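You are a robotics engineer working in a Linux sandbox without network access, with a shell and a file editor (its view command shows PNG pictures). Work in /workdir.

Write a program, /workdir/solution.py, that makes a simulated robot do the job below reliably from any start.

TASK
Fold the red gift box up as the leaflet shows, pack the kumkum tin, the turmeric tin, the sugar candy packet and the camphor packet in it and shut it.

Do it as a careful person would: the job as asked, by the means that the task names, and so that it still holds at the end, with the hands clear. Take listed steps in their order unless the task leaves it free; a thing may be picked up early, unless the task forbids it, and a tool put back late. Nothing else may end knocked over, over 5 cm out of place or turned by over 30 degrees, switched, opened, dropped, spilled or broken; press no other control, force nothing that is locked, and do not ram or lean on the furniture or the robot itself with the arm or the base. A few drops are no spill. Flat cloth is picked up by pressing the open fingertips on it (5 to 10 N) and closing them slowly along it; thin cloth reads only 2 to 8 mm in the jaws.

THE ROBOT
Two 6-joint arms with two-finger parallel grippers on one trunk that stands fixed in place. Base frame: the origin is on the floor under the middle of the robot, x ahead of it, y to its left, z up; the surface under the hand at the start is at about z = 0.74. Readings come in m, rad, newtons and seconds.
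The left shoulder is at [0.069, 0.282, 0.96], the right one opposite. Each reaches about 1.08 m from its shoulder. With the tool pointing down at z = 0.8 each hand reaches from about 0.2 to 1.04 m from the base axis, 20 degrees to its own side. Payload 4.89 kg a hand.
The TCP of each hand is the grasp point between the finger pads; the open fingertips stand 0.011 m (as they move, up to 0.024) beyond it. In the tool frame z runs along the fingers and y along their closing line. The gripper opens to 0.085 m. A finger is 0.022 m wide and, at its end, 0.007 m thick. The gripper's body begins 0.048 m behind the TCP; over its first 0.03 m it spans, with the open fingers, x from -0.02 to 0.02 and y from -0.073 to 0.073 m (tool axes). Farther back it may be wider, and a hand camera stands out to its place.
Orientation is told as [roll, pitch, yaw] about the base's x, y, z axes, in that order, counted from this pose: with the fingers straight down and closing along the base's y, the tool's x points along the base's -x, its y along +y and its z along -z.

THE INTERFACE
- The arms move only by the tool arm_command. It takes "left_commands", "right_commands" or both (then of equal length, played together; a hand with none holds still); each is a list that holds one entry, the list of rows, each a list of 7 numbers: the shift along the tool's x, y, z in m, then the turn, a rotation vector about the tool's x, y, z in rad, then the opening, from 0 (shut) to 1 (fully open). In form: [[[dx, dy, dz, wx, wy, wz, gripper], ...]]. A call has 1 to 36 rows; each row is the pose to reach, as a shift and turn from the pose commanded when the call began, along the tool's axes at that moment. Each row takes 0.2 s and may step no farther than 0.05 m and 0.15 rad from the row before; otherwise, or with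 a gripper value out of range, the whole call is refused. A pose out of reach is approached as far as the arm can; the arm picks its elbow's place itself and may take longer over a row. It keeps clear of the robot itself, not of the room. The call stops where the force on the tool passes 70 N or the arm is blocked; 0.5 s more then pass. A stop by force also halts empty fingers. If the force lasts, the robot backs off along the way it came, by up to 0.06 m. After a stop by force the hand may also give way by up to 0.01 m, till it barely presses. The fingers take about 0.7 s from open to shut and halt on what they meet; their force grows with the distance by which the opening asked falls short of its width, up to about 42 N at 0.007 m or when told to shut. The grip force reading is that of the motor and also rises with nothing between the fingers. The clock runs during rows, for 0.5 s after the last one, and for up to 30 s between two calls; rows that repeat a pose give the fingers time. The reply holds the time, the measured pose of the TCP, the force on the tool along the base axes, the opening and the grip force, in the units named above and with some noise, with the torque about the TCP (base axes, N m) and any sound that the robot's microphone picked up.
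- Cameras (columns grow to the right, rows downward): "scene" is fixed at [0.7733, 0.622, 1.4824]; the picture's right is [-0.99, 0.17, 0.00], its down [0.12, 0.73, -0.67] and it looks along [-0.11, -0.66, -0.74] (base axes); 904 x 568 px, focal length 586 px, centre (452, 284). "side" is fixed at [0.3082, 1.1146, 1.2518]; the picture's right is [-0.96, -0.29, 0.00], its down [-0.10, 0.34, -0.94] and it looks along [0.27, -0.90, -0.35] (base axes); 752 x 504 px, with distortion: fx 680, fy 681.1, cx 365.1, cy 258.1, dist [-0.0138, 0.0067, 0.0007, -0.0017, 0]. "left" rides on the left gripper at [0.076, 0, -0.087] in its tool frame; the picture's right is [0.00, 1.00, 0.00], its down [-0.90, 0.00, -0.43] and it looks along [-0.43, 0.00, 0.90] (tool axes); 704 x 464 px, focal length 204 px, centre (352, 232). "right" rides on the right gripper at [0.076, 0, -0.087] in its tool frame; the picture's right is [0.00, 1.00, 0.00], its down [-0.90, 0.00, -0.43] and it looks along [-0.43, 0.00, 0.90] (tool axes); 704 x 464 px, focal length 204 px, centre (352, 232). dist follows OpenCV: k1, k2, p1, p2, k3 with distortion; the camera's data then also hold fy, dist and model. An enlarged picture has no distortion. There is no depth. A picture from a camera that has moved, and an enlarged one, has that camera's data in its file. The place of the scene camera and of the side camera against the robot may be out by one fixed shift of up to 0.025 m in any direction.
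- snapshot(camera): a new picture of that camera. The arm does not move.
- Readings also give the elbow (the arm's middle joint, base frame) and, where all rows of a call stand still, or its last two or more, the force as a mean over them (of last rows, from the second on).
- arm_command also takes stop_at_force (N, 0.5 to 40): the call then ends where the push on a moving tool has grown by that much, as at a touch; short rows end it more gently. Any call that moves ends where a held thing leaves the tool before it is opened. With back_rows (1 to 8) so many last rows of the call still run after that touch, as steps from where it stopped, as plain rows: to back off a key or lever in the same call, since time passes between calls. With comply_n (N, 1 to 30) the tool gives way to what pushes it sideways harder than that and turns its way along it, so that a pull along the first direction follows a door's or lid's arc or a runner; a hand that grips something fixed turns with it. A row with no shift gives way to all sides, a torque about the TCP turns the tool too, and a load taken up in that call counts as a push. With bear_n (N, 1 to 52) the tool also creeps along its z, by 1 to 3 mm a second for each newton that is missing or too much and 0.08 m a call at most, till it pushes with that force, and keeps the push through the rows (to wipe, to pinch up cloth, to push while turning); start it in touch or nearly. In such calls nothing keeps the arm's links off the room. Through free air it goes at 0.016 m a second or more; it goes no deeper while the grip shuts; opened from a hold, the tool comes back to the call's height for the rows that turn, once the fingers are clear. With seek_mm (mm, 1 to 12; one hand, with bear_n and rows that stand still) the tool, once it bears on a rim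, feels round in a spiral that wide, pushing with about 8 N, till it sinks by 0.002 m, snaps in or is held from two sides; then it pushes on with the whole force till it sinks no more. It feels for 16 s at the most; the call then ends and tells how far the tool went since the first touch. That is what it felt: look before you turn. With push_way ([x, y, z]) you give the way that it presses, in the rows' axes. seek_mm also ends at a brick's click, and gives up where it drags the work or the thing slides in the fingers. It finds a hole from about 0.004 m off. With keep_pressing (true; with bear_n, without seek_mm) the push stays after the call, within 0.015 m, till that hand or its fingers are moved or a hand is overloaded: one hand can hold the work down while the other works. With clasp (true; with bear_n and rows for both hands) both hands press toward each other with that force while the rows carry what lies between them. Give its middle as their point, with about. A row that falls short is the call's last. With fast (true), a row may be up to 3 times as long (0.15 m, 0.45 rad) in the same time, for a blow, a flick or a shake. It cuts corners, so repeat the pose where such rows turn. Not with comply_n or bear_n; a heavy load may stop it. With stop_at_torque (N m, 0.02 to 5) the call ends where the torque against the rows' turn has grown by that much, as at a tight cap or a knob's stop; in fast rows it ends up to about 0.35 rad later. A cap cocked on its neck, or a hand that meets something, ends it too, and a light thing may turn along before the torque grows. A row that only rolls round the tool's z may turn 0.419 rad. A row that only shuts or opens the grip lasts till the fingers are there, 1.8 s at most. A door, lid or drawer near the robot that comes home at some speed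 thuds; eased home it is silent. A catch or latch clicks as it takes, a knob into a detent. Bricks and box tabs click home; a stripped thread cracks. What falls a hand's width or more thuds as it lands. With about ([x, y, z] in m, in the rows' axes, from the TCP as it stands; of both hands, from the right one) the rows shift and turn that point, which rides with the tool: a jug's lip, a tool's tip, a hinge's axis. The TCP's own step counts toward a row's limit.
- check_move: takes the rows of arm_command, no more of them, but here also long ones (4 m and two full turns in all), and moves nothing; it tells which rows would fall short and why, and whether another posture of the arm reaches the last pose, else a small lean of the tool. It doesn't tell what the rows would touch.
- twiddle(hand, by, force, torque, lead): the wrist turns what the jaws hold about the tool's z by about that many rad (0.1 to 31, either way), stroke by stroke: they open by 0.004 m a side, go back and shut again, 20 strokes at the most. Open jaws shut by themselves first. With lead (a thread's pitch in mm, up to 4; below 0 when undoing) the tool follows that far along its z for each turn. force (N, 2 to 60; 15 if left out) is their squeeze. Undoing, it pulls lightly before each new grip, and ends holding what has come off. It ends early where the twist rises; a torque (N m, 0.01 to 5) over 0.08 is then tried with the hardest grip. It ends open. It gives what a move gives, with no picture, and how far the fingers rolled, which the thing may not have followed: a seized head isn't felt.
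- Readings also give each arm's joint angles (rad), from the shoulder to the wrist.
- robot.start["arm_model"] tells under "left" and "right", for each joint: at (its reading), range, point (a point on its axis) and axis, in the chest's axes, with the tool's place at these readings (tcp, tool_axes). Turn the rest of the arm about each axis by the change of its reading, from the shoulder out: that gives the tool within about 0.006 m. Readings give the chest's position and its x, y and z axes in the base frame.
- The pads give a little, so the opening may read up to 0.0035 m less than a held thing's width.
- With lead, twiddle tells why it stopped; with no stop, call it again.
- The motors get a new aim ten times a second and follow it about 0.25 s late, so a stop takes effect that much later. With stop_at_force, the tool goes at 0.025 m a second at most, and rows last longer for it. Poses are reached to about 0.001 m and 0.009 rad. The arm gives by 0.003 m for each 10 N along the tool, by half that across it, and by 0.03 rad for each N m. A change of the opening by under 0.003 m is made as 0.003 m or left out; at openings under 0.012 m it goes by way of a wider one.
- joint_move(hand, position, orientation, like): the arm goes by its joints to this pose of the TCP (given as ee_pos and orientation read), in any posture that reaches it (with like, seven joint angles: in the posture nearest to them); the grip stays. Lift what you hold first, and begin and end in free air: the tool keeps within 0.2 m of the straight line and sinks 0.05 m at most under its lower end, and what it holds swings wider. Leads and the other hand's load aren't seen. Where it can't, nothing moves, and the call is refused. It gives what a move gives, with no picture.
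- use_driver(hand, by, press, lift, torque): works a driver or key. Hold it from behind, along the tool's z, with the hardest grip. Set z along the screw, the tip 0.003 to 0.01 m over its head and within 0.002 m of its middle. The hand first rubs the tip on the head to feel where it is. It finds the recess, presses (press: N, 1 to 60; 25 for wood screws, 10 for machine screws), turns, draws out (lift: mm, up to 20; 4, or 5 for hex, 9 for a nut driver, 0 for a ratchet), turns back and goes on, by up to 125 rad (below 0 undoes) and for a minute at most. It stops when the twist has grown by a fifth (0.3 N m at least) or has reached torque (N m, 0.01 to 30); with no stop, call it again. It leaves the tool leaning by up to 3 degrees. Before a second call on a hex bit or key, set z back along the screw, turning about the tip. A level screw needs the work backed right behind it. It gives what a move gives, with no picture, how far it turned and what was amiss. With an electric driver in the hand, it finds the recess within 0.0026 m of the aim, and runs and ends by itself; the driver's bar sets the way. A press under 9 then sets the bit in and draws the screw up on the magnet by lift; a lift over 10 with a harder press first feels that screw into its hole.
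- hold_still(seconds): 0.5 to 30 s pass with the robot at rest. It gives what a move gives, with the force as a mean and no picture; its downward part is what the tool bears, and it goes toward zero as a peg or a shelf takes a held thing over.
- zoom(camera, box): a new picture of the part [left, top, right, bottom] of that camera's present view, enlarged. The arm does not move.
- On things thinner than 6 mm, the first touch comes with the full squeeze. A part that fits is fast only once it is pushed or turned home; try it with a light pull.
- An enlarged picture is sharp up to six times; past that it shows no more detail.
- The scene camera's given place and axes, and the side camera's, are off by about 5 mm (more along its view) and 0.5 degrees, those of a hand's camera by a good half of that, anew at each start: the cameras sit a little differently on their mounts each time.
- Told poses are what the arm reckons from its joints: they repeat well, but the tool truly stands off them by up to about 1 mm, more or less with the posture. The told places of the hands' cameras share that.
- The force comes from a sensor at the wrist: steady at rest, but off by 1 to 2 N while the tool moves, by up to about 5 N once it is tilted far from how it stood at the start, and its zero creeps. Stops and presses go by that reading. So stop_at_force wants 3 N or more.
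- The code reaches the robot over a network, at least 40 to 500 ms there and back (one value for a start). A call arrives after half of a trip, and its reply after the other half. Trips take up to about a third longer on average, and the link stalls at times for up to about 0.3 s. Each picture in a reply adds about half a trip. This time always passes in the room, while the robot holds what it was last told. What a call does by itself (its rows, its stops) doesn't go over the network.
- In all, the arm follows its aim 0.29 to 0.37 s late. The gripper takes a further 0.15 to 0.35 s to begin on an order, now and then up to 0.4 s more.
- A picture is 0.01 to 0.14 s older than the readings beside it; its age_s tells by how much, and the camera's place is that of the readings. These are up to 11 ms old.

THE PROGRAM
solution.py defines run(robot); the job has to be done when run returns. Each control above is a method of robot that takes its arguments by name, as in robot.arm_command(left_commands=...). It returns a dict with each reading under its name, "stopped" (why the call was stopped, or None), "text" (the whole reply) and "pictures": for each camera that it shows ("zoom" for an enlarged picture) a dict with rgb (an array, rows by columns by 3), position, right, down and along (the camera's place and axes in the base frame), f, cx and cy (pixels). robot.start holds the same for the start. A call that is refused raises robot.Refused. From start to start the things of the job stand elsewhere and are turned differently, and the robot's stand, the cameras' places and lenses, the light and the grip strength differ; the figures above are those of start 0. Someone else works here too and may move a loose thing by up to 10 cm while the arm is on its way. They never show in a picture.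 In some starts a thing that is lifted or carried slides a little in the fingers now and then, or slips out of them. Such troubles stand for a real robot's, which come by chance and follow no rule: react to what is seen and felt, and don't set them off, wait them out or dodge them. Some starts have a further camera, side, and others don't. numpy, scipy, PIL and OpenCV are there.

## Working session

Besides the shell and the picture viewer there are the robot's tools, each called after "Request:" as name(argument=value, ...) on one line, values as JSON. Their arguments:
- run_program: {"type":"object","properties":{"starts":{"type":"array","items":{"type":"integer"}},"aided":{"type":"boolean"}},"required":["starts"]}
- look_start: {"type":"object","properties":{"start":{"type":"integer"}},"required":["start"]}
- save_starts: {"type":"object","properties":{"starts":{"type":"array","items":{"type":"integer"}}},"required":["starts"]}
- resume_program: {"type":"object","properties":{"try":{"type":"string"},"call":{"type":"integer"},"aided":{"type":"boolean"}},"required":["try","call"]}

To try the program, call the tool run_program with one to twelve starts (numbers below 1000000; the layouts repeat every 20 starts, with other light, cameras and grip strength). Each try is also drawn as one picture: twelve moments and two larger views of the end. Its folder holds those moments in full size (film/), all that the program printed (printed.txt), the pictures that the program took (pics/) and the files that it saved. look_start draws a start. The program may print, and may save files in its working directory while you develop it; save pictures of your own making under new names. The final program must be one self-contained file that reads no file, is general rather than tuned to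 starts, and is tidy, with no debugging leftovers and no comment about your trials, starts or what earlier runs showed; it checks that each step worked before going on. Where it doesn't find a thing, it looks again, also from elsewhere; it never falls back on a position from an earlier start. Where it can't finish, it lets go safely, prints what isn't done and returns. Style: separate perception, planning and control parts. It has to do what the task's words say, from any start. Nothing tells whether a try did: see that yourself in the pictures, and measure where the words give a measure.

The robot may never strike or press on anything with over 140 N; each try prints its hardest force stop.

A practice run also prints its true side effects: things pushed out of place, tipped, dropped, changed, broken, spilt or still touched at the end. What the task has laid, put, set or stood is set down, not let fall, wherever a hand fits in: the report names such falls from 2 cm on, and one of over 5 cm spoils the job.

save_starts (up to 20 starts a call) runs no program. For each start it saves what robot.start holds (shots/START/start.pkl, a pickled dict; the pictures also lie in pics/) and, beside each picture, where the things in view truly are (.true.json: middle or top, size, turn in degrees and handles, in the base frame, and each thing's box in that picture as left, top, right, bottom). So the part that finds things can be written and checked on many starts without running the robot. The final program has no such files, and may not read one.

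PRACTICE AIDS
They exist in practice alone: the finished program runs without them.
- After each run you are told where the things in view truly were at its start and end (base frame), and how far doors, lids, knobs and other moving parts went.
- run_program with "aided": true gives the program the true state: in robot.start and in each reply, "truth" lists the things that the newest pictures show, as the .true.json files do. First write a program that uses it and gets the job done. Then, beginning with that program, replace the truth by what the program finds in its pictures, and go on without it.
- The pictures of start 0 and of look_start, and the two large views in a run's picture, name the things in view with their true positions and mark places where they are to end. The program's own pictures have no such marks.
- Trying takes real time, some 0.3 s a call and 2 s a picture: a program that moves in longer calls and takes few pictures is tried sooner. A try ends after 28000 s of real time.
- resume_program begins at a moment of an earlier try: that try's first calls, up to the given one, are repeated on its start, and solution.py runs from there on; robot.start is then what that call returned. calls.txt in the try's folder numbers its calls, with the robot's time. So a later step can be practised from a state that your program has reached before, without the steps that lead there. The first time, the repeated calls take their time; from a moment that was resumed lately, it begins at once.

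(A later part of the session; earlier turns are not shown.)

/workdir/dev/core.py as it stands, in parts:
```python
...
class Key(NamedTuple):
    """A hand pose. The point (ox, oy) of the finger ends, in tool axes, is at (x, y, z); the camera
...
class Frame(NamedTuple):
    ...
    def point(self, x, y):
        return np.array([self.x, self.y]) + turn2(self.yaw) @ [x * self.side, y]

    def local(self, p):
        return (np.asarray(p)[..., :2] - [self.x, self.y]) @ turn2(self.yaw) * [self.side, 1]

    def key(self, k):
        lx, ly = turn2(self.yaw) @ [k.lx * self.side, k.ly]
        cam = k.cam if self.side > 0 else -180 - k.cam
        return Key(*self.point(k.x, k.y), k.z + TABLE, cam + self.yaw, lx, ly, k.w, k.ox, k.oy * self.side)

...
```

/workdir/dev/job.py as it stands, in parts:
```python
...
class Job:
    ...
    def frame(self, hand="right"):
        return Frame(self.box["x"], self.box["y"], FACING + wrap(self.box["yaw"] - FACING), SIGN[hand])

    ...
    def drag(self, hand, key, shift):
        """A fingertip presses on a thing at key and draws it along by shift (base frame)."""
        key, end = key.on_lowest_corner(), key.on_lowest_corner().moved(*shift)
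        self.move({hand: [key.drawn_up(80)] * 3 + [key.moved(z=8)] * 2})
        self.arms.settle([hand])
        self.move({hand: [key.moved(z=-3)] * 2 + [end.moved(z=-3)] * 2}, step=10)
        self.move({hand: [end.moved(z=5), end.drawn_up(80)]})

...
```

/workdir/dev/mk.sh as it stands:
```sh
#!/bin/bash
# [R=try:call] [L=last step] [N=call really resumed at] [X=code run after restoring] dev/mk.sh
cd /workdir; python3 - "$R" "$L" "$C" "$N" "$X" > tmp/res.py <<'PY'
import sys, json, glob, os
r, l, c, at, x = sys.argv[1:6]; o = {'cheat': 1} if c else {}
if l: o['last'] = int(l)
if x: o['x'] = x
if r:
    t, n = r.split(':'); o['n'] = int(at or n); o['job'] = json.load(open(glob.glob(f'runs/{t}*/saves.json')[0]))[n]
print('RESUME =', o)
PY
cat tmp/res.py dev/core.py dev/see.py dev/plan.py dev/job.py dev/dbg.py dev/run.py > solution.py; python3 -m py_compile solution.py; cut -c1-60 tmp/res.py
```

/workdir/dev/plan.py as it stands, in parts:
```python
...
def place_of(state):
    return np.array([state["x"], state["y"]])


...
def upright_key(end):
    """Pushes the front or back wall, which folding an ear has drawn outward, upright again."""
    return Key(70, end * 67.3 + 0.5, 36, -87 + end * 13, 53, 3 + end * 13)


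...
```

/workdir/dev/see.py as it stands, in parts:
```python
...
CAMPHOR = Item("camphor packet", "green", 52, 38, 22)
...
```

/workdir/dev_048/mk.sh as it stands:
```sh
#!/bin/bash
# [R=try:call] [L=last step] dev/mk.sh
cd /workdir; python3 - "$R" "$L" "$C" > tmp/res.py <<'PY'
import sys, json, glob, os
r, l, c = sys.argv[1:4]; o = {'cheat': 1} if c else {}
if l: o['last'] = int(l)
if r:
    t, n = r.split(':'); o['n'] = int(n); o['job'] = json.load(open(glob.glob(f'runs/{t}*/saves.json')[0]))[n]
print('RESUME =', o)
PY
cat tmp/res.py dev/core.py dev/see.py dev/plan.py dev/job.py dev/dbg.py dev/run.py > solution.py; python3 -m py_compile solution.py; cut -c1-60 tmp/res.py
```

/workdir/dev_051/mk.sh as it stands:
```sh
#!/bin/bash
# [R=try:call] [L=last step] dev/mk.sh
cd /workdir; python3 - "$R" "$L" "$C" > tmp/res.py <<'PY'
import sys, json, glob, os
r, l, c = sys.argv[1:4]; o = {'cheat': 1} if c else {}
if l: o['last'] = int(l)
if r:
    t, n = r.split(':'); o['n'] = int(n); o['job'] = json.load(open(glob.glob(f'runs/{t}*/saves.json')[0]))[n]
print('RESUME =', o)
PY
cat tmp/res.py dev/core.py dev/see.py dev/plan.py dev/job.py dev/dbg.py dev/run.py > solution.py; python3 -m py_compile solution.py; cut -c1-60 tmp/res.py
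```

```bash
cd /workdir; cut -c1-175 runs/059_start70/log.txt | sed -n 5,60p
```

```text
  [181] box 0.00 lr err [0.1 0.7] -0.5 lo=40(40) f=94(91) b=88(90) lid=2(0) (0.1s)
== 7 fold and lock the left side (call 181)
  [182] move 385s r:[ 65.3 -18.7  99.9] e0.2 F[-0.2 -0.4  0.7] w0.0/31 cam(544,-330,751,0,0) 
  [183] move 387s l:[-200.7  -45.5  169.9] e0.8 F[-0.5 -0.5  0.4] w0.0/29 
  [184] box 0.00 l err [0.4 0.3] -0.3 f=94(91) b=88(90) lid=4(0) (0.0s)
  [185] move 390s r:[48.  -4.8 11.8] e0.8 F[-0.5 -0.5  0.3] w0.0/32 
  [186] move 391s r:[48.1 -4.6  2.9] e8.4 F[ 1.6 -5.3 20.1] w0.0/29 
  [187] move 394s l:[-141.2   -5.1   18.4] e1.6 F[-0.6 -1.1  0.9] w85.2/0 
  [188] move 399s l:[-47.7  -3.6  65.9] e0.6 F[-1.3 -1.3  0.3] w52.4/0 red(567,39,741,-89,0) lfe=89 lbe=89 lo=83
  [189] move 401s l:[-71.   -3.2  19. ] e0.9 F[-0.9  1.1  1.2] w24.1/1 red(567,38,741,-89,0) li=102 lt=58 lo=88
  [190] move 403s l:[-89.4  -2.5  15.5] e4.0 F[-8.4 -2.1  5.1] w9.2/29 li=120 lt=60 lbe=90 lo=90
  [191] move 405s l:[-89.3  -3.4  20.2] e3.9 F[ 1.7  1.4 -9.1] w9.2/29 red(567,38,744,-89,2) ro=2
  [192] move 410s l:[-88.1  -3.1  65.4] e1.0 F[-0.4 -0.4  1.1] w0.0/29 red(567,39,741,-89,0) li=80 lt=39 lfe=87 lbe=85 lo=40
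  [193] move 412s l:[-87.5  -3.6  59.5] e8.5 F[-1.9 -4.1 20.8] w0.0/29 li=84 lt=41 lbe=87 lo=38
  [196] move 416s l:[-89.1  -4.5  90.2] e0.6 F[-0.8 -0.7  0.1] w0.0/30 li=70 ro=1 lt=36 lbe=85
SETBACK the tabs didn't click
  [197] move 419s l:[-89.1  -9.1 240.1] e0.4 F[-0.2 -1.5 -0.4] w0.0/30 
  [198] move 421s l:[-199.8  -45.1  240.4] e0.5 F[ 0.5 -0.5 -1.1] w0.0/30 
  [199] move 424s r:[200.7 -44.9 169.1] e1.2 F[ 0.   0.1 -0.5] w0.0/31 
  [200] move 426s l:[-200.3  -45.2  169.9] e0.4 F[-0.4 -0.9 -0.3] w0.0/29 r:[200.6 -44.9 169. ] e1.2 F[-0.1  0.  -0.4] w0.0/32 lo=41
  [202] box 0.00 lr err [-0.2  0.4] -0.5 lo=41(41) f=94(91) b=88(89) lid=2(0) (0.1s)
  [203] move 431s r:[ 64.4 -18.3  99.9] e0.9 F[-0.2 -0.4  0.5] w0.0/31 
  [204] move 432s l:[-199.   -44.6  170.5] e1.1 F[-0.2 -2.1 -0.1] w0.0/30 
  [205] box 0.00 l err [0.3 0.1] -0.3 f=94(91) b=87(89) lid=4(0) (0.0s)
  [206] move 435s r:[47.6 -5.2 10.8] e0.5 F[-0.6 -0.5  0.5] w0.0/32 
  [207] move 437s r:[48.1 -4.5  2.6] e8.2 F[ 0.8 -5.4 20. ] w0.0/29 
  [208] move 439s l:[-142.8   -5.    17.3] e1.4 F[-1.  -1.1  0.2] w85.2/0 
  [209] move 444s l:[-48.5  -4.2  65.8] e0.6 F[-2.  -1.4  0.1] w52.4/1 b=88 lfe=89 lbe=89 lo=82
  [212] move 449s l:[-71.4  -3.9  19.4] e0.6 F[ 0.7 -0.4  0.8] w24.8/0 li=105 lt=55 lo=88
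  [213] move 451s l:[-89.7  -3.3  15.1] e4.0 F[-9.8 -1.   4.4] w9.2/39 red(567,38,741,-89,0) li=120 lt=59 lbe=90 lo=90
  [214] move 453s l:[-89.6  -3.6  20.4] e3.7 F[ -0.   -1.5 -10.8] w9.2/38 red(567,39,744,-89,2) ro=2
  [215] move 458s l:[-88.4  -3.8  65.4] e0.7 F[ 0.2 -1.7  0.3] w0.0/32 red(567,39,741,-89,0) li=77 lt=38 lfe=87 lbe=85 lo=52
  [216] move 460s l:[-87.9  -3.9  59.1] e8.1 F[-1.1 -4.  21.2] w0.0/29 li=82 lt=40 lbe=88
  [217] move 462s l:[-89.   -4.3  90.1] e0.3 F[-0.3 -0.8 -0.7] w0.0/32 li=72 ro=1 lt=36
SETBACK the tabs didn't click
  [218] move 465s l:[-89.6  -8.5 239.8] e0.7 F[ 0.3 -0.7 -0.7] w0.0/31 
  [219] move 466s l:[-200.6  -44.7  239.7] e0.8 F[-0.1 -1.6  0.5] w0.0/31 red(568,39,741,-89,0) lbe=85
  [220] move 470s r:[199.2 -44.2 169.2] e1.4 F[ 0.5 -0.4 -0.3] w0.0/31 red(567,39,741,-89,0) 
  [221] move 472s l:[-200.3  -44.2  169.7] e0.9 F[-0.3 -0.6 -0.1] w0.0/31 r:[199.5 -44.3 169.2] e1.2 F[ 0.1 -0.4 -0.5] w0.0/32 
  [223] box 0.00 lr err [-0.6  1.1] -0.3 lo=52(51) f=94(91) b=87(88) lid=2(0) (0.1s)
  [224] move 476s r:[ 65.4 -20.   99.3] e1.4 F[-0.3 -0.8  0.3] w0.0/31 
  [225] move 478s l:[-199.5  -45.2  169.8] e0.6 F[-0.7 -1.2  0.3] w0.0/31 
  [226] box 0.00 l err [-0.5  0. ] 0.0 f=94(91) b=87(88) lid=3(0) (0.0s)
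  [227] move 480s r:[48.1 -6.1  9.9] e1.6 F[-0.4 -0.6  0.4] w0.0/31 
  [228] move 482s r:[48.9 -5.2  3. ] e8.6 F[ 1.2 -4.1 18.4] w0.0/29 
  [229] move 484s l:[-135.7   -4.2   26.9] e0.7 F[-0.7 -0.8  0.6] w85.2/0 red(568,39,741,-89,0) 
  [230] move 490s l:[-48.5  -3.2  65.7] e1.0 F[-1.2 -1.6  0.3] w51.6/1 lfe=89 lbe=89 lo=82
  [231] move 492s l:[-71.   -3.8  19.2] e0.3 F[ 1.6 -1.7 -0.1] w24.1/0 li=110 lt=50 lo=89
  [232] move 494s l:[-88.   -2.9  15.1] e2.5 F[-5.1  2.3 -0.2] w9.2/39 red(568,38,741,-89,0) li=120 lt=60 lfe=90 lbe=90 lo=90
  [233] move 496s l:[-89.4  -3.8  20.3] e3.7 F[ 2.1  1.4 -9.6] w9.2/39 red(568,39,744,-89,2) ro=2
  [234] move 501s l:[-88.3  -3.9  65.5] e0.6 F[-0.4 -1.1  0.2] w0.0/31 red(568,40,741,-89,0) li=77 lt=38 lfe=87 lbe=85 lo=51
  [235] move 503s l:[-87.8  -3.8  59. ] e8.0 F[-1.1 -6.  19.3] w0.0/29 li=82 lt=40 lbe=86
  [236] move 504s l:[-88.9  -3.5  90. ] e0.5 F[ 0.1 -0.8 -1. ] w0.0/32 li=72 ro=1 lt=36
SETBACK the tabs didn't click
  [237] move 507s l:[-89.6  -8.6 240.1] e0.6 F[-0.3 -0.5 -0.7] w0.0/32 
  [238] move 509s l:[-200.4  -45.2  240. ] e0.4 F[-0.  -0.3 -0.2] w0.0/32 lbe=85
```

```bash
cd /workdir; sed -i 's/return Key(70, end \* 67.3 + 0.5, 36,/return Key(70, end * 66.9 + 0.5, 36,/' dev/plan.py; grep "^== 1[2-6]" runs/053_start53/log.txt runs/057_start61/log.txt
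cat > tmp/x1.py <<'E'
F=J.frame('right'); st=J.items[CAMPHOR]; x,y=F.local(place_of(st))
J.drag('right',F.key(Key(x,y-8,22,-90,28,-15)),F.point(116,-20)-place_of(st)); J.lost.add(CAMPHOR)
E
R=057_start61:$(grep "^== 12" runs/057_start61/log.txt | grep -o "call [0-9]*" | cut -c6-) X="$(cat tmp/x1.py)
J.look(); J.pack(CAMPHOR); J.pack(TURMERIC); J.pack(KUMKUM); J.hold('left',HOLD_RIM); x,y=F.local(place_of(J.items[SUGAR])); J.drag('right',F.key(Key(x-10,y-5,27,-90,-21,-20)),turn2(J.box['yaw'])@[10,0]); J.release()" dev/mk.sh; grep -o "'n': [0-9]*" tmp/res.py
```

```text
runs/053_start53/log.txt:== 12 pack the camphor packet (call 255)
runs/053_start53/log.txt:== 13 pack the turmeric tin (call 317)
runs/053_start53/log.txt:== 14 pack the kumkum tin (call 353)
runs/053_start53/log.txt:== 15 fold the flap (call 369)
runs/053_start53/log.txt:== 16 shut the lid (call 385)
runs/057_start61/log.txt:== 12 pack the camphor packet (call 259)
runs/057_start61/log.txt:== 13 pack the turmeric tin (call 289)
runs/057_start61/log.txt:== 14 pack the kumkum tin (call 305)
runs/057_start61/log.txt:== 15 fold the flap (call 354)
runs/057_start61/log.txt:== 16 shut the lid (call 372)
RESUME = {'x': "F=J.frame('right'); st=J.items[CAMPHOR]; x,y
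'n': 259
```

```bash
cd /workdir; ls; ls dev; wc -l dev/*.py; cat dev/mk.sh; cat dev/final.sh
```

```text
__pycache__
dev
dev_048
dev_051
dev_053
final_056.py
old
pics
runs
shots
solution.py
start0
tmp
core.py
dbg.py
e1.py
e2.py
e3.py
e4.py
e5.py
f1.py
f10.py
f11.py
f12.py
f13.py
f14.py
f15.py
f2.py
f3.py
f4.py
f4b.py
f5.py
f6.py
f7.py
f8.py
f9.py
final.sh
g1.py
g2.py
geo.py
h1.py
job.py
last.sh
lib.py
mk.sh
p2.py
p3.py
paths.py
plan.py
rect.py
run.py
see.py
steps.py
   219 dev/core.py
    59 dev/dbg.py
    27 dev/e1.py
    24 dev/e2.py
    16 dev/e3.py
    17 dev/e4.py
    18 dev/e5.py
    32 dev/f1.py
     9 dev/f10.py
    22 dev/f11.py
    19 dev/f12.py
    22 dev/f13.py
    18 dev/f14.py
    16 dev/f15.py
    27 dev/f2.py
    15 dev/f3.py
    27 dev/f4.py
    33 dev/f4b.py
    12 dev/f5.py
    10 dev/f6.py
    38 dev/f7.py
     9 dev/f8.py
     5 dev/f9.py
    17 dev/g1.py
    12 dev/g2.py
   101 dev/geo.py
    15 dev/h1.py
   589 dev/job.py
   105 dev/lib.py
    11 dev/p2.py
     8 dev/p3.py
    21 dev/paths.py
   267 dev/plan.py
    17 dev/rect.py
    81 dev/run.py
   427 dev/see.py
    30 dev/steps.py
  2395 total
#!/bin/bash
# [R=try:call] [L=last step] [N=call really resumed at] [X=code run after restoring] dev/mk.sh
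cd /workdir; python3 - "$R" "$L" "$C" "$N" "$X" > tmp/res.py <<'PY'
import sys, json, glob, os
r, l, c, at, x = sys.argv[1:6]; o = {'cheat': 1} if c else {}
if l: o['last'] = int(l)
if x: o['x'] = x
if r:
    t, n = r.split(':'); o['n'] = int(at or n); o['job'] = json.load(open(glob.glob(f'runs/{t}*/saves.json')[0]))[n]
print('RESUME =', o)
PY
cat tmp/res.py dev/core.py dev/see.py dev/plan.py dev/job.py dev/dbg.py dev/run.py > solution.py; python3 -m py_compile solution.py; cut -c1-60 tmp/res.py
#!/bin/bash
cd /workdir; cat dev/core.py dev/see.py dev/plan.py dev/job.py > solution.py; python3 -m py_compile solution.py; wc -l solution.py; md5sum solution.py
```

```bash
cd /workdir; cat dev/job.py
```

```text
# ---------------------------------------------------------------- the job

class Step(NamedTuple):
    name: str
    action: Callable
    creases: tuple = ()


class Job:
    """The steps in the leaflet's order. Each ends with a check, raises Setback if that fails, and can be begun anew."""

    def __init__(self, robot):
        self.arms, self.eyes = Arms(robot), Eyes(robot)
        self.box, self.items, self.table = None, {}, None
        self.holding = None     # the hand that holds the box down, and its key
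        self.load = None        # the item that is being carried, and its grasp
        self.lost = set()       # items that have to be looked for again
        self.views = []

    def steps(self):
        return [
            Step("find the things", self.survey),
            Step("lay the blank out", self.lay_out),
            Step("fold the front wall", self.fold_front, ("front",)),
            Step("fold the back wall", self.fold_back, ("back", "lid")),
            Step("move the box off the edge", self.slide_box),
            *[Step(f"fold the {hand} ears", partial(self.fold_ears, hand), (f"{hand} front ear", f"{hand} back ear"))
              for hand in ("right", "left")],
            *[Step(f"fold and lock the {hand} side", partial(self.fold_side, hand), (f"{hand} outer",)) for hand in HANDS],
            *[Step(f"fold the {hand} wing", partial(self.fold_wing, hand), (f"{hand} wing",)) for hand in HANDS],
            *[Step(f"pack the {item.name}", partial(self.pack, item)) for item in SLOTS],
            Step("make room for wings and flap", self.make_room),
            Step("fold the flap", self.fold_flap, ("lid", "flap")),
            Step("shut the lid", self.shut_lid, ("lid", "flap"))]

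    def attempt(self, step):
        """Tries a step up to four times; returns what went wrong the last time, or None if it worked."""
        trouble = None
        for _ in range(4):
            try:
                if trouble:
                    self.retreat()
                    if self.box:
                        self.look(*step.creases)
                step.action()
                return None
            except (Setback, self.arms.robot.Refused, ValueError) as error:
                trouble = f"{error}."
                print(f"Trying to {step.name}: {trouble}")
        return trouble

    def retreat(self):
        """Puts down what is carried and draws the hands back from the box, the holding one last."""
        if self.load and self.gripping(self.load[1]):
            self.put_aside()
        elif self.load:
            self.lost.add(self.load[0])
        self.load = None
        for hand in self.free_hands():
            key = self.arms.key[hand]
            if self.arms.width(hand) > key.w + 3:
                key = key.but(w=min(STROKE, self.arms.width(hand) + 12))
            back = key.moved(*-45 * key.axes()[:, 2])
            self.arms.move({hand: [key] * 4 + [back, back.but(z=max(back.z, TABLE + 240))]}, step=25)
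            if self.box:
                self.arms.move({hand: self.frame(hand).keys(PERCH.but(z=240))})
        self.release()

    # ---- moving and looking

    def frame(self, hand="right"):
        return Frame(self.box["x"], self.box["y"], FACING + wrap(self.box["yaw"] - FACING), SIGN[hand])

    def move(self, paths, **options):
        stopped = self.arms.move(paths, **options)
        if stopped and "stop_at_force" not in options:
            raise Setback(stopped)
        return stopped

    def go(self, hand, *keys, **options):
        return self.move({hand: self.frame(hand).keys(*keys)}, **options)

    def approach(self, hand, *keys):
        """Goes through free air to where a fine move begins."""
        self.go(hand, *keys, keys[-1])
        self.arms.settle([hand])

    def felt(self, hand):
        """Where the hand is, in its box frame."""
        key = self.arms.measured(hand)
        return np.array([*self.frame(hand).local(key[:2]), key.z - TABLE])

    def free_hands(self):
        return [hand for hand in HANDS if not self.holding or hand != self.holding[0]]

    def perch(self, hands, z=PERCH.z):
        frames = {hand: self.frame(hand) if self.box.get("front") else self.frame(hand)._replace(yaw=FACING)
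                  for hand in hands}
        self.move({hand: frame.keys(*[PERCH.but(z=z)] * 3) for hand, frame in frames.items()})
        self.arms.settle(hands)

    def look(self, *creases, hands=None, z=PERCH.z):
        """Finds the box again from beside it, and measures the named creases; returns how far it has moved."""
        hands = hands or self.free_hands()
        for height in (z, z + 130):
            self.perch(hands, height)
            self.views = [self.eyes.view(hand) for hand in hands]
            box = self.eyes.box(self.views, self.box, creases)
            if box:
                moved = np.linalg.norm(place_of(box) - place_of(self.box)) + 2 * abs(wrap(box["yaw"] - self.box["yaw"]))
                self.box = box
                return moved
        raise Setback("the box isn't seen")

    def expect(self, angles, tolerance=20, **options):
        self.box.update(angles)
        self.look(*angles, **options)
        for name, angle in angles.items():
            if abs(self.box[name] - angle) > tolerance:
                raise Setback(f"the {name} stands at {self.box[name]:.0f} degrees")

    def hold(self, hand, key):
        """One hand presses the box on the table while the other works."""
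        if self.holding == (hand, key) and self.arms.force(hand)[2] > 9:
            return
        self.release()
        for _ in range(3):
            self.go(hand, key.drawn_up(100 - key.z))
            if self.look(hands=[OTHER[hand]]) < 8:
                break
        self.holding = (hand, key)
        self.approach(hand, key.moved(z=8))
        self.go(hand, *[key.moved(z=-8.5)] * 2, step=6)
        if self.arms.force(hand)[2] < 5:
            raise Setback("the holding hand feels no box")

    def release(self):
        if self.holding:
            hand, key = self.holding
            self.holding = None
            self.go(hand, key.moved(z=10), key.drawn_up(100 - key.z), PERCH)

    def drag(self, hand, key, shift):
        """A fingertip presses on a thing at key and draws it along by shift (base frame)."""
        key, end = key.on_lowest_corner(), key.on_lowest_corner().moved(*shift)
        self.move({hand: [key.drawn_up(80)] * 3 + [key.moved(z=8)] * 2})
        self.arms.settle([hand])
        self.move({hand: [key.moved(z=-3)] * 2 + [end.moved(z=-3)] * 2}, step=10)
        self.move({hand: [end.moved(z=5), end.drawn_up(80)]})

    # ---- making ready

    def survey(self):
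        views = []
        for x, y, turn in ((520, 200, 0), (680, 300, 90), (460, 330, -30), (760, 170, 20)):
            self.move({hand: [Key(x, -s * y, TABLE + 325, -180 + s * turn, w=STROKE)] * 4 for hand, s in SIGN.items()})
            views = views[-2:] + [self.eyes.view(hand) for hand in HANDS]
            self.box = self.eyes.find_blank(views) if len(views) > 2 else None
            self.table = self.table or self.box and self.eyes.table(views, self.box)
            if self.box and self.table:
                for item in ITEMS:
                    self.items[item] = self.eyes.find_item(item, views, self.box, self.table) or self.items.get(item)
                if all(self.items.values()):
                    self.perch(HANDS)
                    self.box = self.eyes.find_blank(views + [self.eyes.view(hand) for hand in HANDS]) or self.box
                    return
        raise Setback("not everything is seen")

    def lay_out(self):
        """Clears the middle of the table and slides the blank there, its front wall over the edge."""
        for _ in range(14):
            blocking = [item for item, state in self.items.items()
                        if distance_to_route(place_of(state), self.box, self.table) < 300 or abs(state["y"]) < 280]
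            goal = laid_out(self.table)
            ahead, aside = self.frame().point(24, -HALF_Y) - goal.point(24, -HALF_Y)
            if blocking:
                self.park(min(blocking, key=lambda item: self.grasp(item, False).cost))
            elif abs(ahead) > 6 or abs(aside) > 12 or abs(wrap(self.box["yaw"] - FACING)) > 4:
                self.slide_blank()
            else:
                return
        raise Setback("the blank doesn't come to its place")

    def slide_blank(self):
        self.look()
        plan = plan_stroke(self.box, self.table)
        if not plan:
            return self.drag_blank()
        self.move({hand: [key.moved(z=70)] * 3 for hand, key in plan[0].items()})
        box = self.eyes.box([self.eyes.view(hand) for hand in HANDS], self.box)
        if box and np.linalg.norm(place_of(box) - place_of(self.box)) < 5 and abs(box["yaw"] - self.box["yaw"]) < 2:
            beside, paths = plan
            self.move({hand: [key.moved(z=8)] * 2 for hand, key in beside.items()})
            self.arms.settle(HANDS)
            self.move({hand: [key.moved(z=-1.5)] * 2 for hand, key in beside.items()}, step=2)
            level = {hand: self.arms.measured(hand).z - TABLE + 0.3 for hand in HANDS}
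            self.move({hand: [key.moved(z=level[hand]) for key in [beside[hand], *keys, keys[-1]]]
                       for hand, keys in paths.items()}, step=10, turn=4)
            ends = {hand: np.array(keys[-1][:2]) for hand, keys in paths.items()}
            self.move({hand: [keys[-1].moved(*0.025 * (ends[hand] - ends[OTHER[hand]]), z) for z in (2, 70)]
                       for hand, keys in paths.items()})
            moved = Frame(*(ends["left"] + ends["right"]) / 2, self.box["yaw"] + paths["left"][-1].cam - beside["left"].cam)
            self.box.update(x=moved.x, y=moved.y, yaw=moved.yaw)
        self.look()

    def drag_blank(self):
        """Where no notches can be used, the blank is drawn to the middle by its floor."""
        hand = "left" if self.box["y"] > 0 else "right"
        key = Key(*self.frame().point(0, 30), TABLE + CARD, -180)
        shift = turning_place(self.table) - self.frame().point(*HUB)
        self.move({OTHER[hand]: [self.arms.key[OTHER[hand]].but(y=330 * SIGN[hand])]})
        self.drag(hand, key, shift)
        self.box.update(x=self.box["x"] + shift[0], y=self.box["y"] + shift[1])
        self.look()

    # ---- carrying

    def grasp(self, item, packing):
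        others = [other.footprint(state) for other, state in self.items.items() if other is not item]
        return plan_grasp(item, self.items[item], np.vstack(others), self.table, packing)

    def draw_clear(self, item):
        """Draws an item away from the standing box, if it lies too near it for the jaws."""
        x, y = self.frame().local(place_of(self.items[item]))
        if self.box.get("front") and abs(x) < HALF_X + 80 and abs(y) < HALF_Y + 80:
            hand = "right" if x > 0 else "left"
            goal = self.frame(hand).point(HALF_X + 130, y)
            key = self.frame(hand).key(Key(abs(x) + 4, y - 8, item.height, -90, 28, -15))
            self.drag(hand, key, goal - place_of(self.items[item]))
            self.items[item].update(x=goal[0], y=goal[1])

    def pick(self, item, packing):
        """Takes the item and lifts it; returns the grasp, or None if it can't be taken as packing needs it."""
        for _ in range(7):
            self.draw_clear(item)
            rough = self.grasp(item, packing)
            if packing and not rough.possible:
                return None
            hand = rough.hand
            self.move({hand: [rough.key.moved(z=95)] * 2})
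            self.arms.settle([hand])
            view = self.eyes.view(hand)
            state = self.eyes.item(item, [self.eyes.closer(view, self.items[item], 70)], self.items[item])
            if not state:
                self.items[item] = self.eyes.find_item(item, [view], self.box, self.table) or self.seek(item)
                continue
            self.items[item] = state
            grasp = self.grasp(item, packing)
            if grasp.hand != hand or abs(grasp.key.cam - rough.key.cam) > 45 or math.dist(grasp.key[:2], rough.key[:2]) > 25:
                continue
            self.move({hand: [grasp.key.moved(z=28)]})
            if not self.move({hand: [grasp.key]}, stop_at_force=8):
                key = grasp.key.but(w=grasp.size - 6)
                self.move({hand: [key] * 5})
                if self.gripping(grasp) and not self.arms.move({hand: [key.moved(z=35)] * 3}, step=15, carrying=True):
                    self.load = (item, grasp._replace(key=key))
                    return self.load[1]
            opened = self.arms.key[hand].but(w=grasp.key.w)
            self.move({hand: [opened] * 4 + [grasp.key.moved(z=95)]})
        raise Setback(f"the {item.name} can't be gripped")

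    def gripping(self, grasp):
        return abs(self.arms.width(grasp.hand) - grasp.size + 1) < 3.5

    def seek(self, item):
        """Looks for an item from several places."""
        for x, y in ((130, 340), (330, 340), (230, 220)):
            self.move({hand: [self.arms.key[hand].but(z=TABLE + 280)] +
                       [Key(self.table.edge + x, -SIGN[hand] * y, TABLE + 280, -180, w=STROKE)] * 3
                       for hand in self.free_hands()})
            state = self.eyes.find_item(item, [self.eyes.view(hand) for hand in self.free_hands()], self.box, self.table)
            if state:
                return state
        raise Setback(f"the {item.name} isn't seen")

    def set_down(self, hand, key):
        """Lowers what the hand carries till it stands, and lets go, unless it meets something too far above key."""
        self.move({hand: [key.moved(z=-1.5)]}, stop_at_force=5, carrying=True)
        if not self.gripping(self.load[1]):
            raise Setback(f"the {self.load[0].name} slipped")
        if self.arms.measured(hand).z > key.z + 17:
            raise Setback(f"the {self.load[0].name} met something")
        key = self.arms.key[hand].but(w=self.arms.width(hand) + 3.6)
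        self.move({hand: [key] * 5})
        self.load = None
        self.move({hand: [key.drawn_up(85)]}, step=25)

    def put_aside(self):
        item, grasp = self.load
        key = plan_parking(grasp, [state for other, state in self.items.items() if other is not item], self.box, self.table)
        height = key.z + (OVER_WALL if self.box.get("front") else 35)
        self.move({grasp.hand: [self.arms.key[grasp.hand].but(z=height), key.but(z=height), key.moved(z=20)]},
                  step=35, carrying=True)
        self.items[item] = {"x": key.x, "y": key.y, "yaw": self.items[item]["yaw"] + key.cam - grasp.key.cam}
        self.set_down(grasp.hand, key)

    def park(self, item):
        self.pick(item, False)
        self.put_aside()

    # ---- folding

    def fold_front(self):
        if self.box.get("front", 0) < 20:
            self.lay_out()
        self.hold("left", HOLD_BLANK)
        below = front_key(0)
        self.approach("right", below.moved(y=-14, z=75), below.moved(y=-14, z=25))
        if self.go("right", below.moved(y=-14, z=-5), below.moved(y=-4, z=-5), stop_at_force=12):
            self.table = self.table._replace(edge=self.table.edge - 8)
            raise Setback("the table is in the way under the front wall")
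        self.go("right", *[front_key(angle) for angle in range(0, 139, 6)], step=10)
        self.go("right", front_key(146), front_key(154), front_key(161), front_key(168), step=2)
        self.arms.wait(4)
        force = np.linalg.norm(self.arms.force("right"))
        self.go("right", *[front_key(angle) for angle in range(145, 69, -15)],
                front_key(70).moved(y=-10), front_key(70).moved(y=-10, z=60))
        self.box.update({"right front ear": -38, "left front ear": -38})
        self.release()
        self.expect({"front": 92})
        if force < 8:
            raise Setback("the front wall wasn't felt")

    def feel_edge(self, hand, key, axis):
        """Sets a finger on the table beside an edge of the blank and presses it against that edge.
        That corrects the box's place along the axis; returns the height of the table as this hand reads it."""
        self.approach(hand, key(0, -9, 70), key(0, -9, 8))
        self.go(hand, *[key(0, -9, -2)] * 2, step=2)
        height = self.felt(hand)[2] - 0.4
        for _ in range(3):
            self.go(hand, *[key(0, 2.5, height)] * 2, step=4)
            shift = np.eye(2)[axis] * (self.felt(hand)[axis] - key(0, 0, 0)[axis])
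            if shift[axis] > 5:
                break
            self.box["x"], self.box["y"] = self.frame(hand).point(*shift)
            if shift[axis] > -1.5:
                return height
        raise Setback("the blank's edge isn't where it was seen")

    def lift_back(self):
        self.hold("left", HOLD_AHEAD)
        height = self.feel_edge("right", back_edge_key, 1)
        self.go("right", back_edge_key(0, 1.7, height), back_edge_key(2, 1.8, height),
                back_edge_key(7, 2.0, height, lx=11), back_edge_key(13, 2.2, height, lx=23), step=10)
        self.go("right", back_edge_key(13, 2.2, height, -88, 23), back_under_key(13.5, height, 38), turn=3)
        self.go("right", *[back_under_key(angle, height, 38) for angle in (16, 19, 22, 26, 30, 35, *range(40, 95, 6))], step=25)
        clear = back_under_key(30).moved(y=10)
        self.go("right", *[back_under_key(angle) for angle in range(80, 29, -10)], clear, clear.moved(z=90))
        self.release()
        self.expect({"back": 38}, 18)

    def fold_back(self):
        if self.box.get("back", 0) < 20:
            self.lift_back()
        self.hold("left", HOLD_SIDE)
        clear = back_under_key(20).moved(y=10)
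        self.go("right", clear.but(x=150, z=170), clear.moved(z=90), clear, *[back_under_key(angle) for angle in range(30, 131, 10)])
        self.go("right", back_key(130, 120), back_key(130), step=25)
        self.go("right", back_key(145), back_key(157), back_key(169), step=2)
        self.arms.wait(5)
        force = np.linalg.norm(self.arms.force("right"))
        off = back_key(100, 50).but(ly=25)
        self.go("right", back_key(135), off, off.moved(y=50, z=10), off.moved(200, 70, 40).but(w=0, ly=0, cam=-120))
        self.box.update({"right back ear": -28, "left back ear": -28, "back": 92})
        self.release()
        self.expect({"back": 92, "lid": 0}, 15)
        if force < 8:
            raise Setback("the back wall wasn't felt")

    def slide_box(self):
        """Takes the box by its front wall and slides it to where it is finished."""
        goal = Frame(*work_place(self.table), FACING)
        if math.dist(place_of(self.box), goal[:2]) > 15:
            key = Key(0, -HALF_Y, 22, 0, w=44)
            self.move({"left": goal.mirrored(-1).keys(PERCH)})
            self.go("right", key.but(z=100), key.but(z=70))
            if self.go("right", key, stop_at_force=8):
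                raise Setback("the fingers don't get over the front wall")
            self.go("right", *[key.but(w=0)] * 5)
            self.move({"right": goal.keys(*[key.but(w=0)] * 3)}, step=12)
            self.box.update(x=goal.x, y=goal.y, yaw=goal.yaw)
            self.go("right", *[key] * 5, key.but(z=100))
            self.look()
        if math.dist(place_of(self.box), goal[:2]) > 15:
            raise Setback("the box hasn't come to its place")

    def fold_ears(self, hand):
        self.hold(OTHER[hand], HOLD_FLOOR)
        for end in (-1, 1):
            outside = ear_key(end, 0).but(y=end * 116)
            self.approach(hand, outside.but(x=175, y=end * 70, z=70), outside.but(x=175, z=30), outside)
            self.go(hand, ear_key(end, 0), ear_key(end, 20), step=15)
            self.go(hand, *[ear_key(end, angle) for angle in np.linspace(35, 158, 9)], step=25)
            self.arms.wait(1)
            self.go(hand, *[ear_key(end, angle) for angle in (130, 105, 80)], ear_key(end, 80).but(x=175, z=30))
        for end in (1, -1) if hand == "left" else ():
            key = upright_key(end)
            self.go(hand, key.but(x=175, y=end * 95), key.but(y=end * 95), key, key,
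                    key.but(y=end * 90), key.but(x=175, y=end * 90))
        self.expect({f"{hand} front ear": 87, f"{hand} back ear": 87}, 45)

    def fold_side(self, hand):
        self.hold(OTHER[hand], HOLD_FLOOR)
        outer = self.box.get(f"{hand} outer", 0)
        if outer > 75:
            self.go(hand, *[PINCH.but(x=84, z=75, w=36)] * 3, PINCH.but(x=84, w=36), step=20)
        else:
            self.arms.clicks = 0
            (self.raise_curled_side if f"{hand} inner" in self.box else self.raise_side)(hand, outer)
            self.box.update({f"{hand} top": 40, f"{hand} inner": 75})
            self.go(hand, *[side_roll_key(angle) for angle in range(10, 71, 15)], step=15)
        self.lock_side(hand)
        self.box.update({f"{hand} top": 90, f"{hand} inner": 90})
        self.expect({f"{hand} outer": 90})

    def raise_side(self, hand, outer):
        if outer > 20:
            height, below = 1.5, side_under_key(16.5, 1.5)
            self.approach(hand, below.moved(x=20, z=90), below.moved(x=20), below)
        else:
            height = self.feel_edge(hand, side_edge_key, 0)
            self.go(hand, side_edge_key(0, 1.7, height), side_edge_key(3, 1.8, height),
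                    side_edge_key(10, 2.2, height, ly=-11), side_edge_key(16, 2.8, height, ly=-26), step=10)
            self.go(hand, side_edge_key(16, 2.8, height, -178, -26), side_under_key(16.5, height), turn=3)
        self.go(hand, *[side_under_key(angle, height) for angle in range(18, 91, 6)],
                *[side_turn_key(turn) for turn in range(0, 91, 15)], step=15)
        self.go(hand, *[side_over_key(angle) for angle in range(-80, 6, 14)], step=15)

    def raise_curled_side(self, hand, outer):
        keys = [side_curled_key(angle) for angle in np.linspace(max(10, outer - 8), 90, 14)]
        self.approach(hand, keys[0].moved(x=10).drawn_up(80), keys[0].moved(x=10))
        self.go(hand, *keys, *[side_over_key(-10)] * 4, step=15)

    def lock_side(self, hand):
        """Pinches the inner wall home, lets go while bearing down so that the tabs find their slots, and presses them in."""
        self.go(hand, *[PINCH.but(x=x) for x in (84, 85, 86, 86)])
        for _ in range(6):
            self.go(hand, PINCH, PINCH.but(z=24), step=2)
            if self.arms.width(hand) < 12.5:
                break
        self.go(hand, *[PINCH.but(z=12)] * 3, *[PINCH.but(z=12, w=26)] * 4, PINCH.but(z=75, w=26),
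                *[PINCH.but(z=75)] * 2, PINCH.but(x=88, z=65))
        self.go(hand, *[PINCH.but(x=88, z=51)] * 3, step=5)
        self.go(hand, PINCH.but(z=90))
        if self.arms.clicks < 2:
            raise Setback("the tabs didn't click")

    def fold_wing(self, hand):
        """The wing is bent further each time, till it stays square to the lid."""
        behind = wing_key(0)
        for most in (167, 173, 179):
            self.hold(OTHER[hand], HOLD_MIDDLE)
            self.go(hand, behind.but(x=175, y=0, z=115), behind.but(x=175, y=85), behind.moved(y=12))
            self.go(hand, *[wing_key(angle) for angle in (*range(0, 151, 15), most)], step=20)
            self.arms.wait(3)
            self.go(hand, *[wing_key(angle) for angle in (140, 115, 90)], wing_key(90).but(x=150))
            self.release()
            self.expect({f"{hand} wing": 88}, 25)
            if self.box[f"{hand} wing"] > 85:
                return

    # ---- packing

    def look_inside(self, *items):
        """Measures those of the items that are seen in the box; returns their outlines in its frame."""
        self.look()
        views = [self.eyes.closer(view, self.box, 110) for view in self.views]
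        seen = {item: state for item in items if (state := self.eyes.packed(item, views, self.box))}
        self.items.update(seen)
        self.lost -= set(seen)
        return {item: self.frame().local(item.footprint(state)) for item, state in seen.items()}

    def pack(self, item):
        self.release()
        if item in self.lost and not self.look_inside(item):
            self.items[item] = self.seek(item)
            self.lost.remove(item)
        for _ in range(4):
            outline = self.frame().local(item.footprint(self.items[item]))
            if not self.items[item].get("z"):
                self.put_in(item)
            elif item in PUSHED_TO and (outline[:, 0] / PUSHED_TO[item]).min() < 0.88:
                self.push_aside(item, outline)
            else:
                return
            self.lost.add(item)
            if not self.look_inside(item):
                raise Setback(f"the {item.name} isn't seen in the box")

    def put_in(self, item):
        grasp = self.pick(item, True)
        if not grasp:
            self.park(item)
            grasp = self.pick(item, True)
        if not grasp:
            raise Setback(f"there is no room to grip the {item.name}")
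        _, hand, key, *_ = grasp
        slot = SLOTS[item]
        key = slot.but(x=slot.x * SIGN[hand], z=key.z - TABLE + CARD, w=key.w)
        over = key.moved(z=OVER_WALL - CARD)
        way = [over.but(x=160, y=-40), over.but(y=-40), over]
        self.go(hand, way[0].but(x=230, z=key.z + 32), *way, over, step=35, carrying=True)
        self.arms.settle([hand])
        try:
            self.set_down(hand, self.frame(hand).key(key))
        except Setback:
            self.go(hand, *reversed(way), step=35)
            raise

    def push_aside(self, item, outline):
        """A fingertip pushes a packet toward its side wall, out of the tins' way."""
        hand = "right" if PUSHED_TO[item] > 0 else "left"
        self.hold(OTHER[hand], HOLD_RIM)
        key = Key((outline[:, 0] * SIGN[hand]).min() - 7, outline[:, 1].mean(), 15, -90, -9, -13, 0, 0, -11.5)
        self.approach(hand, key.but(y=key.y - 18, z=90), key.moved(y=-5, z=20))
        self.go(hand, key, *[key.but(x=abs(PUSHED_TO[item]))] * 2, stop_at_force=10)
        key = key.but(x=self.felt(hand)[0] - 4)
        self.go(hand, key, key.moved(-5, -18, 80))
        self.release()

    # ---- shutting

    def make_room(self):
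        """Wings and flap need a gap along the walls. What lies there is drawn inward."""
        for _ in range(5):
            crowding = [(item, outline) for item, outline in self.look_inside(*ITEMS).items() if inward_shift(outline).any()]
            if not crowding:
                return
            item, outline = crowding[0]
            x, y = outline.mean(0)
            hand = "right" if x > 0 else "left"
            self.hold(OTHER[hand], HOLD_RIM)
            key = Key(abs(x) - 10, y - 5, CARD + item.height, -90, -21, np.interp(y, [-30, 10], [-8, -26]))
            self.drag(hand, self.frame(hand).key(key), turn2(self.box["yaw"]) @ inward_shift(outline))
            self.release()

    def fold_flap(self):
        """A shut gripper bears on the flap's upright edge, tips the lid forward and folds the flap under its push."""
        if self.box.get("flap", 0) > 30:
            return
        self.hold("left", HOLD_RIM_WIDE)
        self.look("lid", z=280)
        edge = flap_key(180 - self.box["back"] - self.box["lid"], 0, FLAP, -5, 6).moved(y=-1.5)
        self.go("right", edge.moved(z=40), edge.moved(z=4))
        self.go("right", *[edge.moved(z=-2.5)] * 2, step=3)
        self.go("right", *[flap_key(rise, angle, FLAP - press, ly, 6) for rise, angle, press, ly in (
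            (84, 3, 3, -9), (78, 6, 4, -14), (79, 15, 6, -16), (82, 30, 4, -16), (84, 45, 2, -16),
            (85, 60, 0, -14), (85, 75, 0, -12), (85, 90, 0, -9))], step=4)
        self.arms.wait(1)
        off = flap_key(87, 50, FLAP, -10, 6)
        self.go("right", flap_key(87, 70, FLAP, -10, 6), off, off.moved(z=15), off.moved(z=50))
        self.release()
        self.expect({"flap": 48}, 20)

    def shut_lid(self):
        self.hold("left", HOLD_RIM_WIDE)
        rise = min(87, 180 - self.box["back"] - self.box["lid"])
        if rise > 25:
            over = fork_key(rise, 55, 36, 3, 12)
            self.approach("right", over.but(z=255), over.moved(z=30))
            if self.go("right", over, *[fork_key(min(rise, pose[0]), *pose[1:]) for pose in (
                    (87, 80, 34, 10, 10), (82, 95, 30, 20, 2), (65, 106, 28, 28), (45, 118, 28, 33), (32, 122, 28, 35),
                    (24, 120, 28, 35), (20, 113, 28, 35), (16, 106, 25, 35))], step=6, stop_at_force=15):
                raise Setback("the flap doesn't go in")
        press = Key(-25, -36, 84, 0, 0, -10, 42, 0, -21)
        if rise <= 25:
            self.approach("right", press.but(z=130))
        self.go("right", press, press, press.but(z=56), stop_at_force=15)
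        if self.felt("right")[2] > 61:
            raise Setback("the lid doesn't go down")
        self.arms.wait(3)
        self.go("right", press.but(z=64), press.but(z=120), step=15)
        self.release()
        self.expect({"lid": 90, "flap": 90}, 10)


def run(robot):
    job = Job(robot)
    steps = job.steps()
    for index, step in enumerate(steps):
        trouble = job.attempt(step)
        if trouble:
            with contextlib.suppress(Setback, robot.Refused):
                job.retreat()
            print("Not done:", "; ".join(step.name for step in steps[index:]) + ".")
            return
    print("The box is folded, packed and shut.")
```

Request:
resume_program(try="057_start61", call=259, aided=true)

```text
start 61: the program crashed; ended at 659 s after 99 calls; force stops 0; side effects: none; picture: runs/060_start61/film.png
truly, at the start (base frame, m): red gift box middle [0.602, -0.115, 0.741], turned -29.0 degrees; kumkum tin middle [0.464, 0.101, 0.752], turned 82.0 degrees; red gift box inside top [0.604, -0.112, 0.743], turned -29.0 degrees; turmeric tin middle [0.549, 0.193, 0.752], turned -101.0 degrees; sugar candy packet middle [0.689, -0.398, 0.752], turned -158.0 degrees; camphor packet middle [0.511, -0.415, 0.751], turned 54.0 degrees; red gift box left lid wing middle [0.594, 0.081, 0.741], turned to 0.0 degrees (shut 90.0, open 0.0); red gift box right front ear middle [0.662, -0.244, 0.741], turned to -0.0 degrees (shut 90.0, open 0.0); red gift box left back ear middle [0.542, 0.013, 0.741], turned to 0.0 degrees (shut 90.0, open 0.0); red gift box front wall middle [0.561, -0.189, 0.741], turned to 0.0 degrees (shut 90.0, open 0.0); red gift box lid middle [0.683, 0.03, 0.741], turned to -0.0 degrees (shut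 90.0, open 0.0); red gift box tuck flap middle [0.721, 0.099, 0.741], turned to -0.0 degrees (shut 90.0, open 0.0); red gift box right outer wall middle [0.707, -0.174, 0.741], turned to -0.0 degrees (shut 90.0, open 0.0); red gift box right wall top middle [0.734, -0.189, 0.741], turned to 0.0 degrees (shut 90.0, open 0.0); red gift box left inner wall middle [0.443, -0.027, 0.741], turned to 0.0 degrees (shut 90.0, open 0.0); red gift box left wall top middle [0.469, -0.041, 0.741], turned to 0.0 degrees (shut 90.0, open 0.0)
truly, at the end (base frame, m): red gift box middle [0.536, 0.013, 0.741], turned -91.0 degrees; kumkum tin middle [0.51, 0.275, 0.752], turned 117.0 degrees; red gift box inside top [0.54, 0.013, 0.743], turned -91.0 degrees; turmeric tin middle [0.562, 0.018, 0.755], turned -64.0 degrees; sugar candy packet middle [0.529, -0.04, 0.755], turned 178.0 degrees; camphor packet middle [0.531, 0.069, 0.754], turned 0.0 degrees; red gift box left wall top middle [0.537, 0.104, 0.796], turned to 92.1 degrees (shut 90.0, open 0.0); red gift box left front ear middle [0.506, 0.104, 0.768], turned to 89.5 degrees (shut 90.0, open 0.0); red gift box left outer wall middle [0.538, 0.107, 0.769], turned to 89.5 degrees (shut 90.0, open 0.0); red gift box left inner wall middle [0.537, 0.1, 0.769], turned to 87.2 degrees (shut 90.0, open 0.0); red gift box left lid wing middle [0.576, 0.095, 0.853], turned to 88.8 degrees (shut 90.0, open 0.0); red gift box left back ear middle [0.569, 0.103, 0.768], turned to 89.5 degrees (shut 90.0, open 0.0); red gift box right lid wing middle [0.574, -0.069, 0.853], turned to 90.5 degrees (shut 90.0, open 0.0); red gift box right wall top middle [0.535, -0.077, 0.797], turned to 89.4 degrees (shut 90.0, open 0.0); red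 gift box right front ear middle [0.503, -0.076, 0.768], turned to 89.5 degrees (shut 90.0, open 0.0); red gift box right outer wall middle [0.535, -0.08, 0.769], turned to 89.5 degrees (shut 90.0, open 0.0)
truly, parts that move: red gift box left lid wing turns from 90 (shut) to 0 (open) degrees: 0 at the start, 0 to 155.2 on the way, 88.8 at the end; red gift box right front ear turns from 90 (shut) to 0 (open) degrees: -0 at the start, -70.1 to 156.1 on the way, 89.5 at the end; red gift box left back ear turns from 90 (shut) to 0 (open) degrees: 0 at the start, -70.2 to 153.5 on the way, 89.5 at the end; red gift box front wall turns from 90 (shut) to 0 (open) degrees: 0 at the start, -0.2 to 158.3 on the way, 90.2 at the end; red gift box lid turns from 90 (shut) to 0 (open) degrees: -0 at the start, -8.5 to 11 on the way, -1 at the end; red gift box tuck flap turns from 90 (shut) to 0 (open) degrees: -0 at the start, -0 to 3.7 on the way, 0.7 at the end; red gift box right outer wall turns from 90 (shut) to 0 (open) degrees: -0 at the start, -0 to 90.4 on the way, 89.5 at the end; red gift box right wall top turns from 90 (shut) to 0 (open) degrees: 0 at the start, 0 to 98.7 on the way, 89.4 at the end
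Traceback (most recent call last):
  File "solution.py", line 1631, in run
    exec(RESUME.get('x', ''), {**globals(), **locals()})
    ~~~~^^^^^^^^^^^^^^^^^^^^^^^^^^^^^^^^^^^^^^^^^^^^^^^^
  File "<string>", line 3, in <module>
  File "solution.py", line 1397, in pack
    self.put_in(item)
    ~~~~~~~~~~~^^^^^^
  File "solution.py", line 1418, in put_in
    self.go(hand, way[0].but(x=230, z=key.z + 32), *way, over, step=35, carrying=True)
    ~~~~~~~^^^^^^^^^^^^^^^^^^^^^^^^^^^^^^^^^^^^^^^^^^^^^^^^^^^^^^^^^^^^^^^^^^^^^^^^^^^
  File "solution.py", line 997, in go
    return self.move({hand: self.frame(hand).keys(*keys)}, **options)
           ~~~~~~~~~^^^^^^^^^^^^^^^^^^^^^^^^^^^^^^^^^^^^^^^^^^^^^^^^^
  File "solution.py", line 993, in move
    raise Setback(stopped)
<run_path>.Setback: stopped in row 5 (left hand): the held thing left the tool; the commanded pose is now the measured one
```

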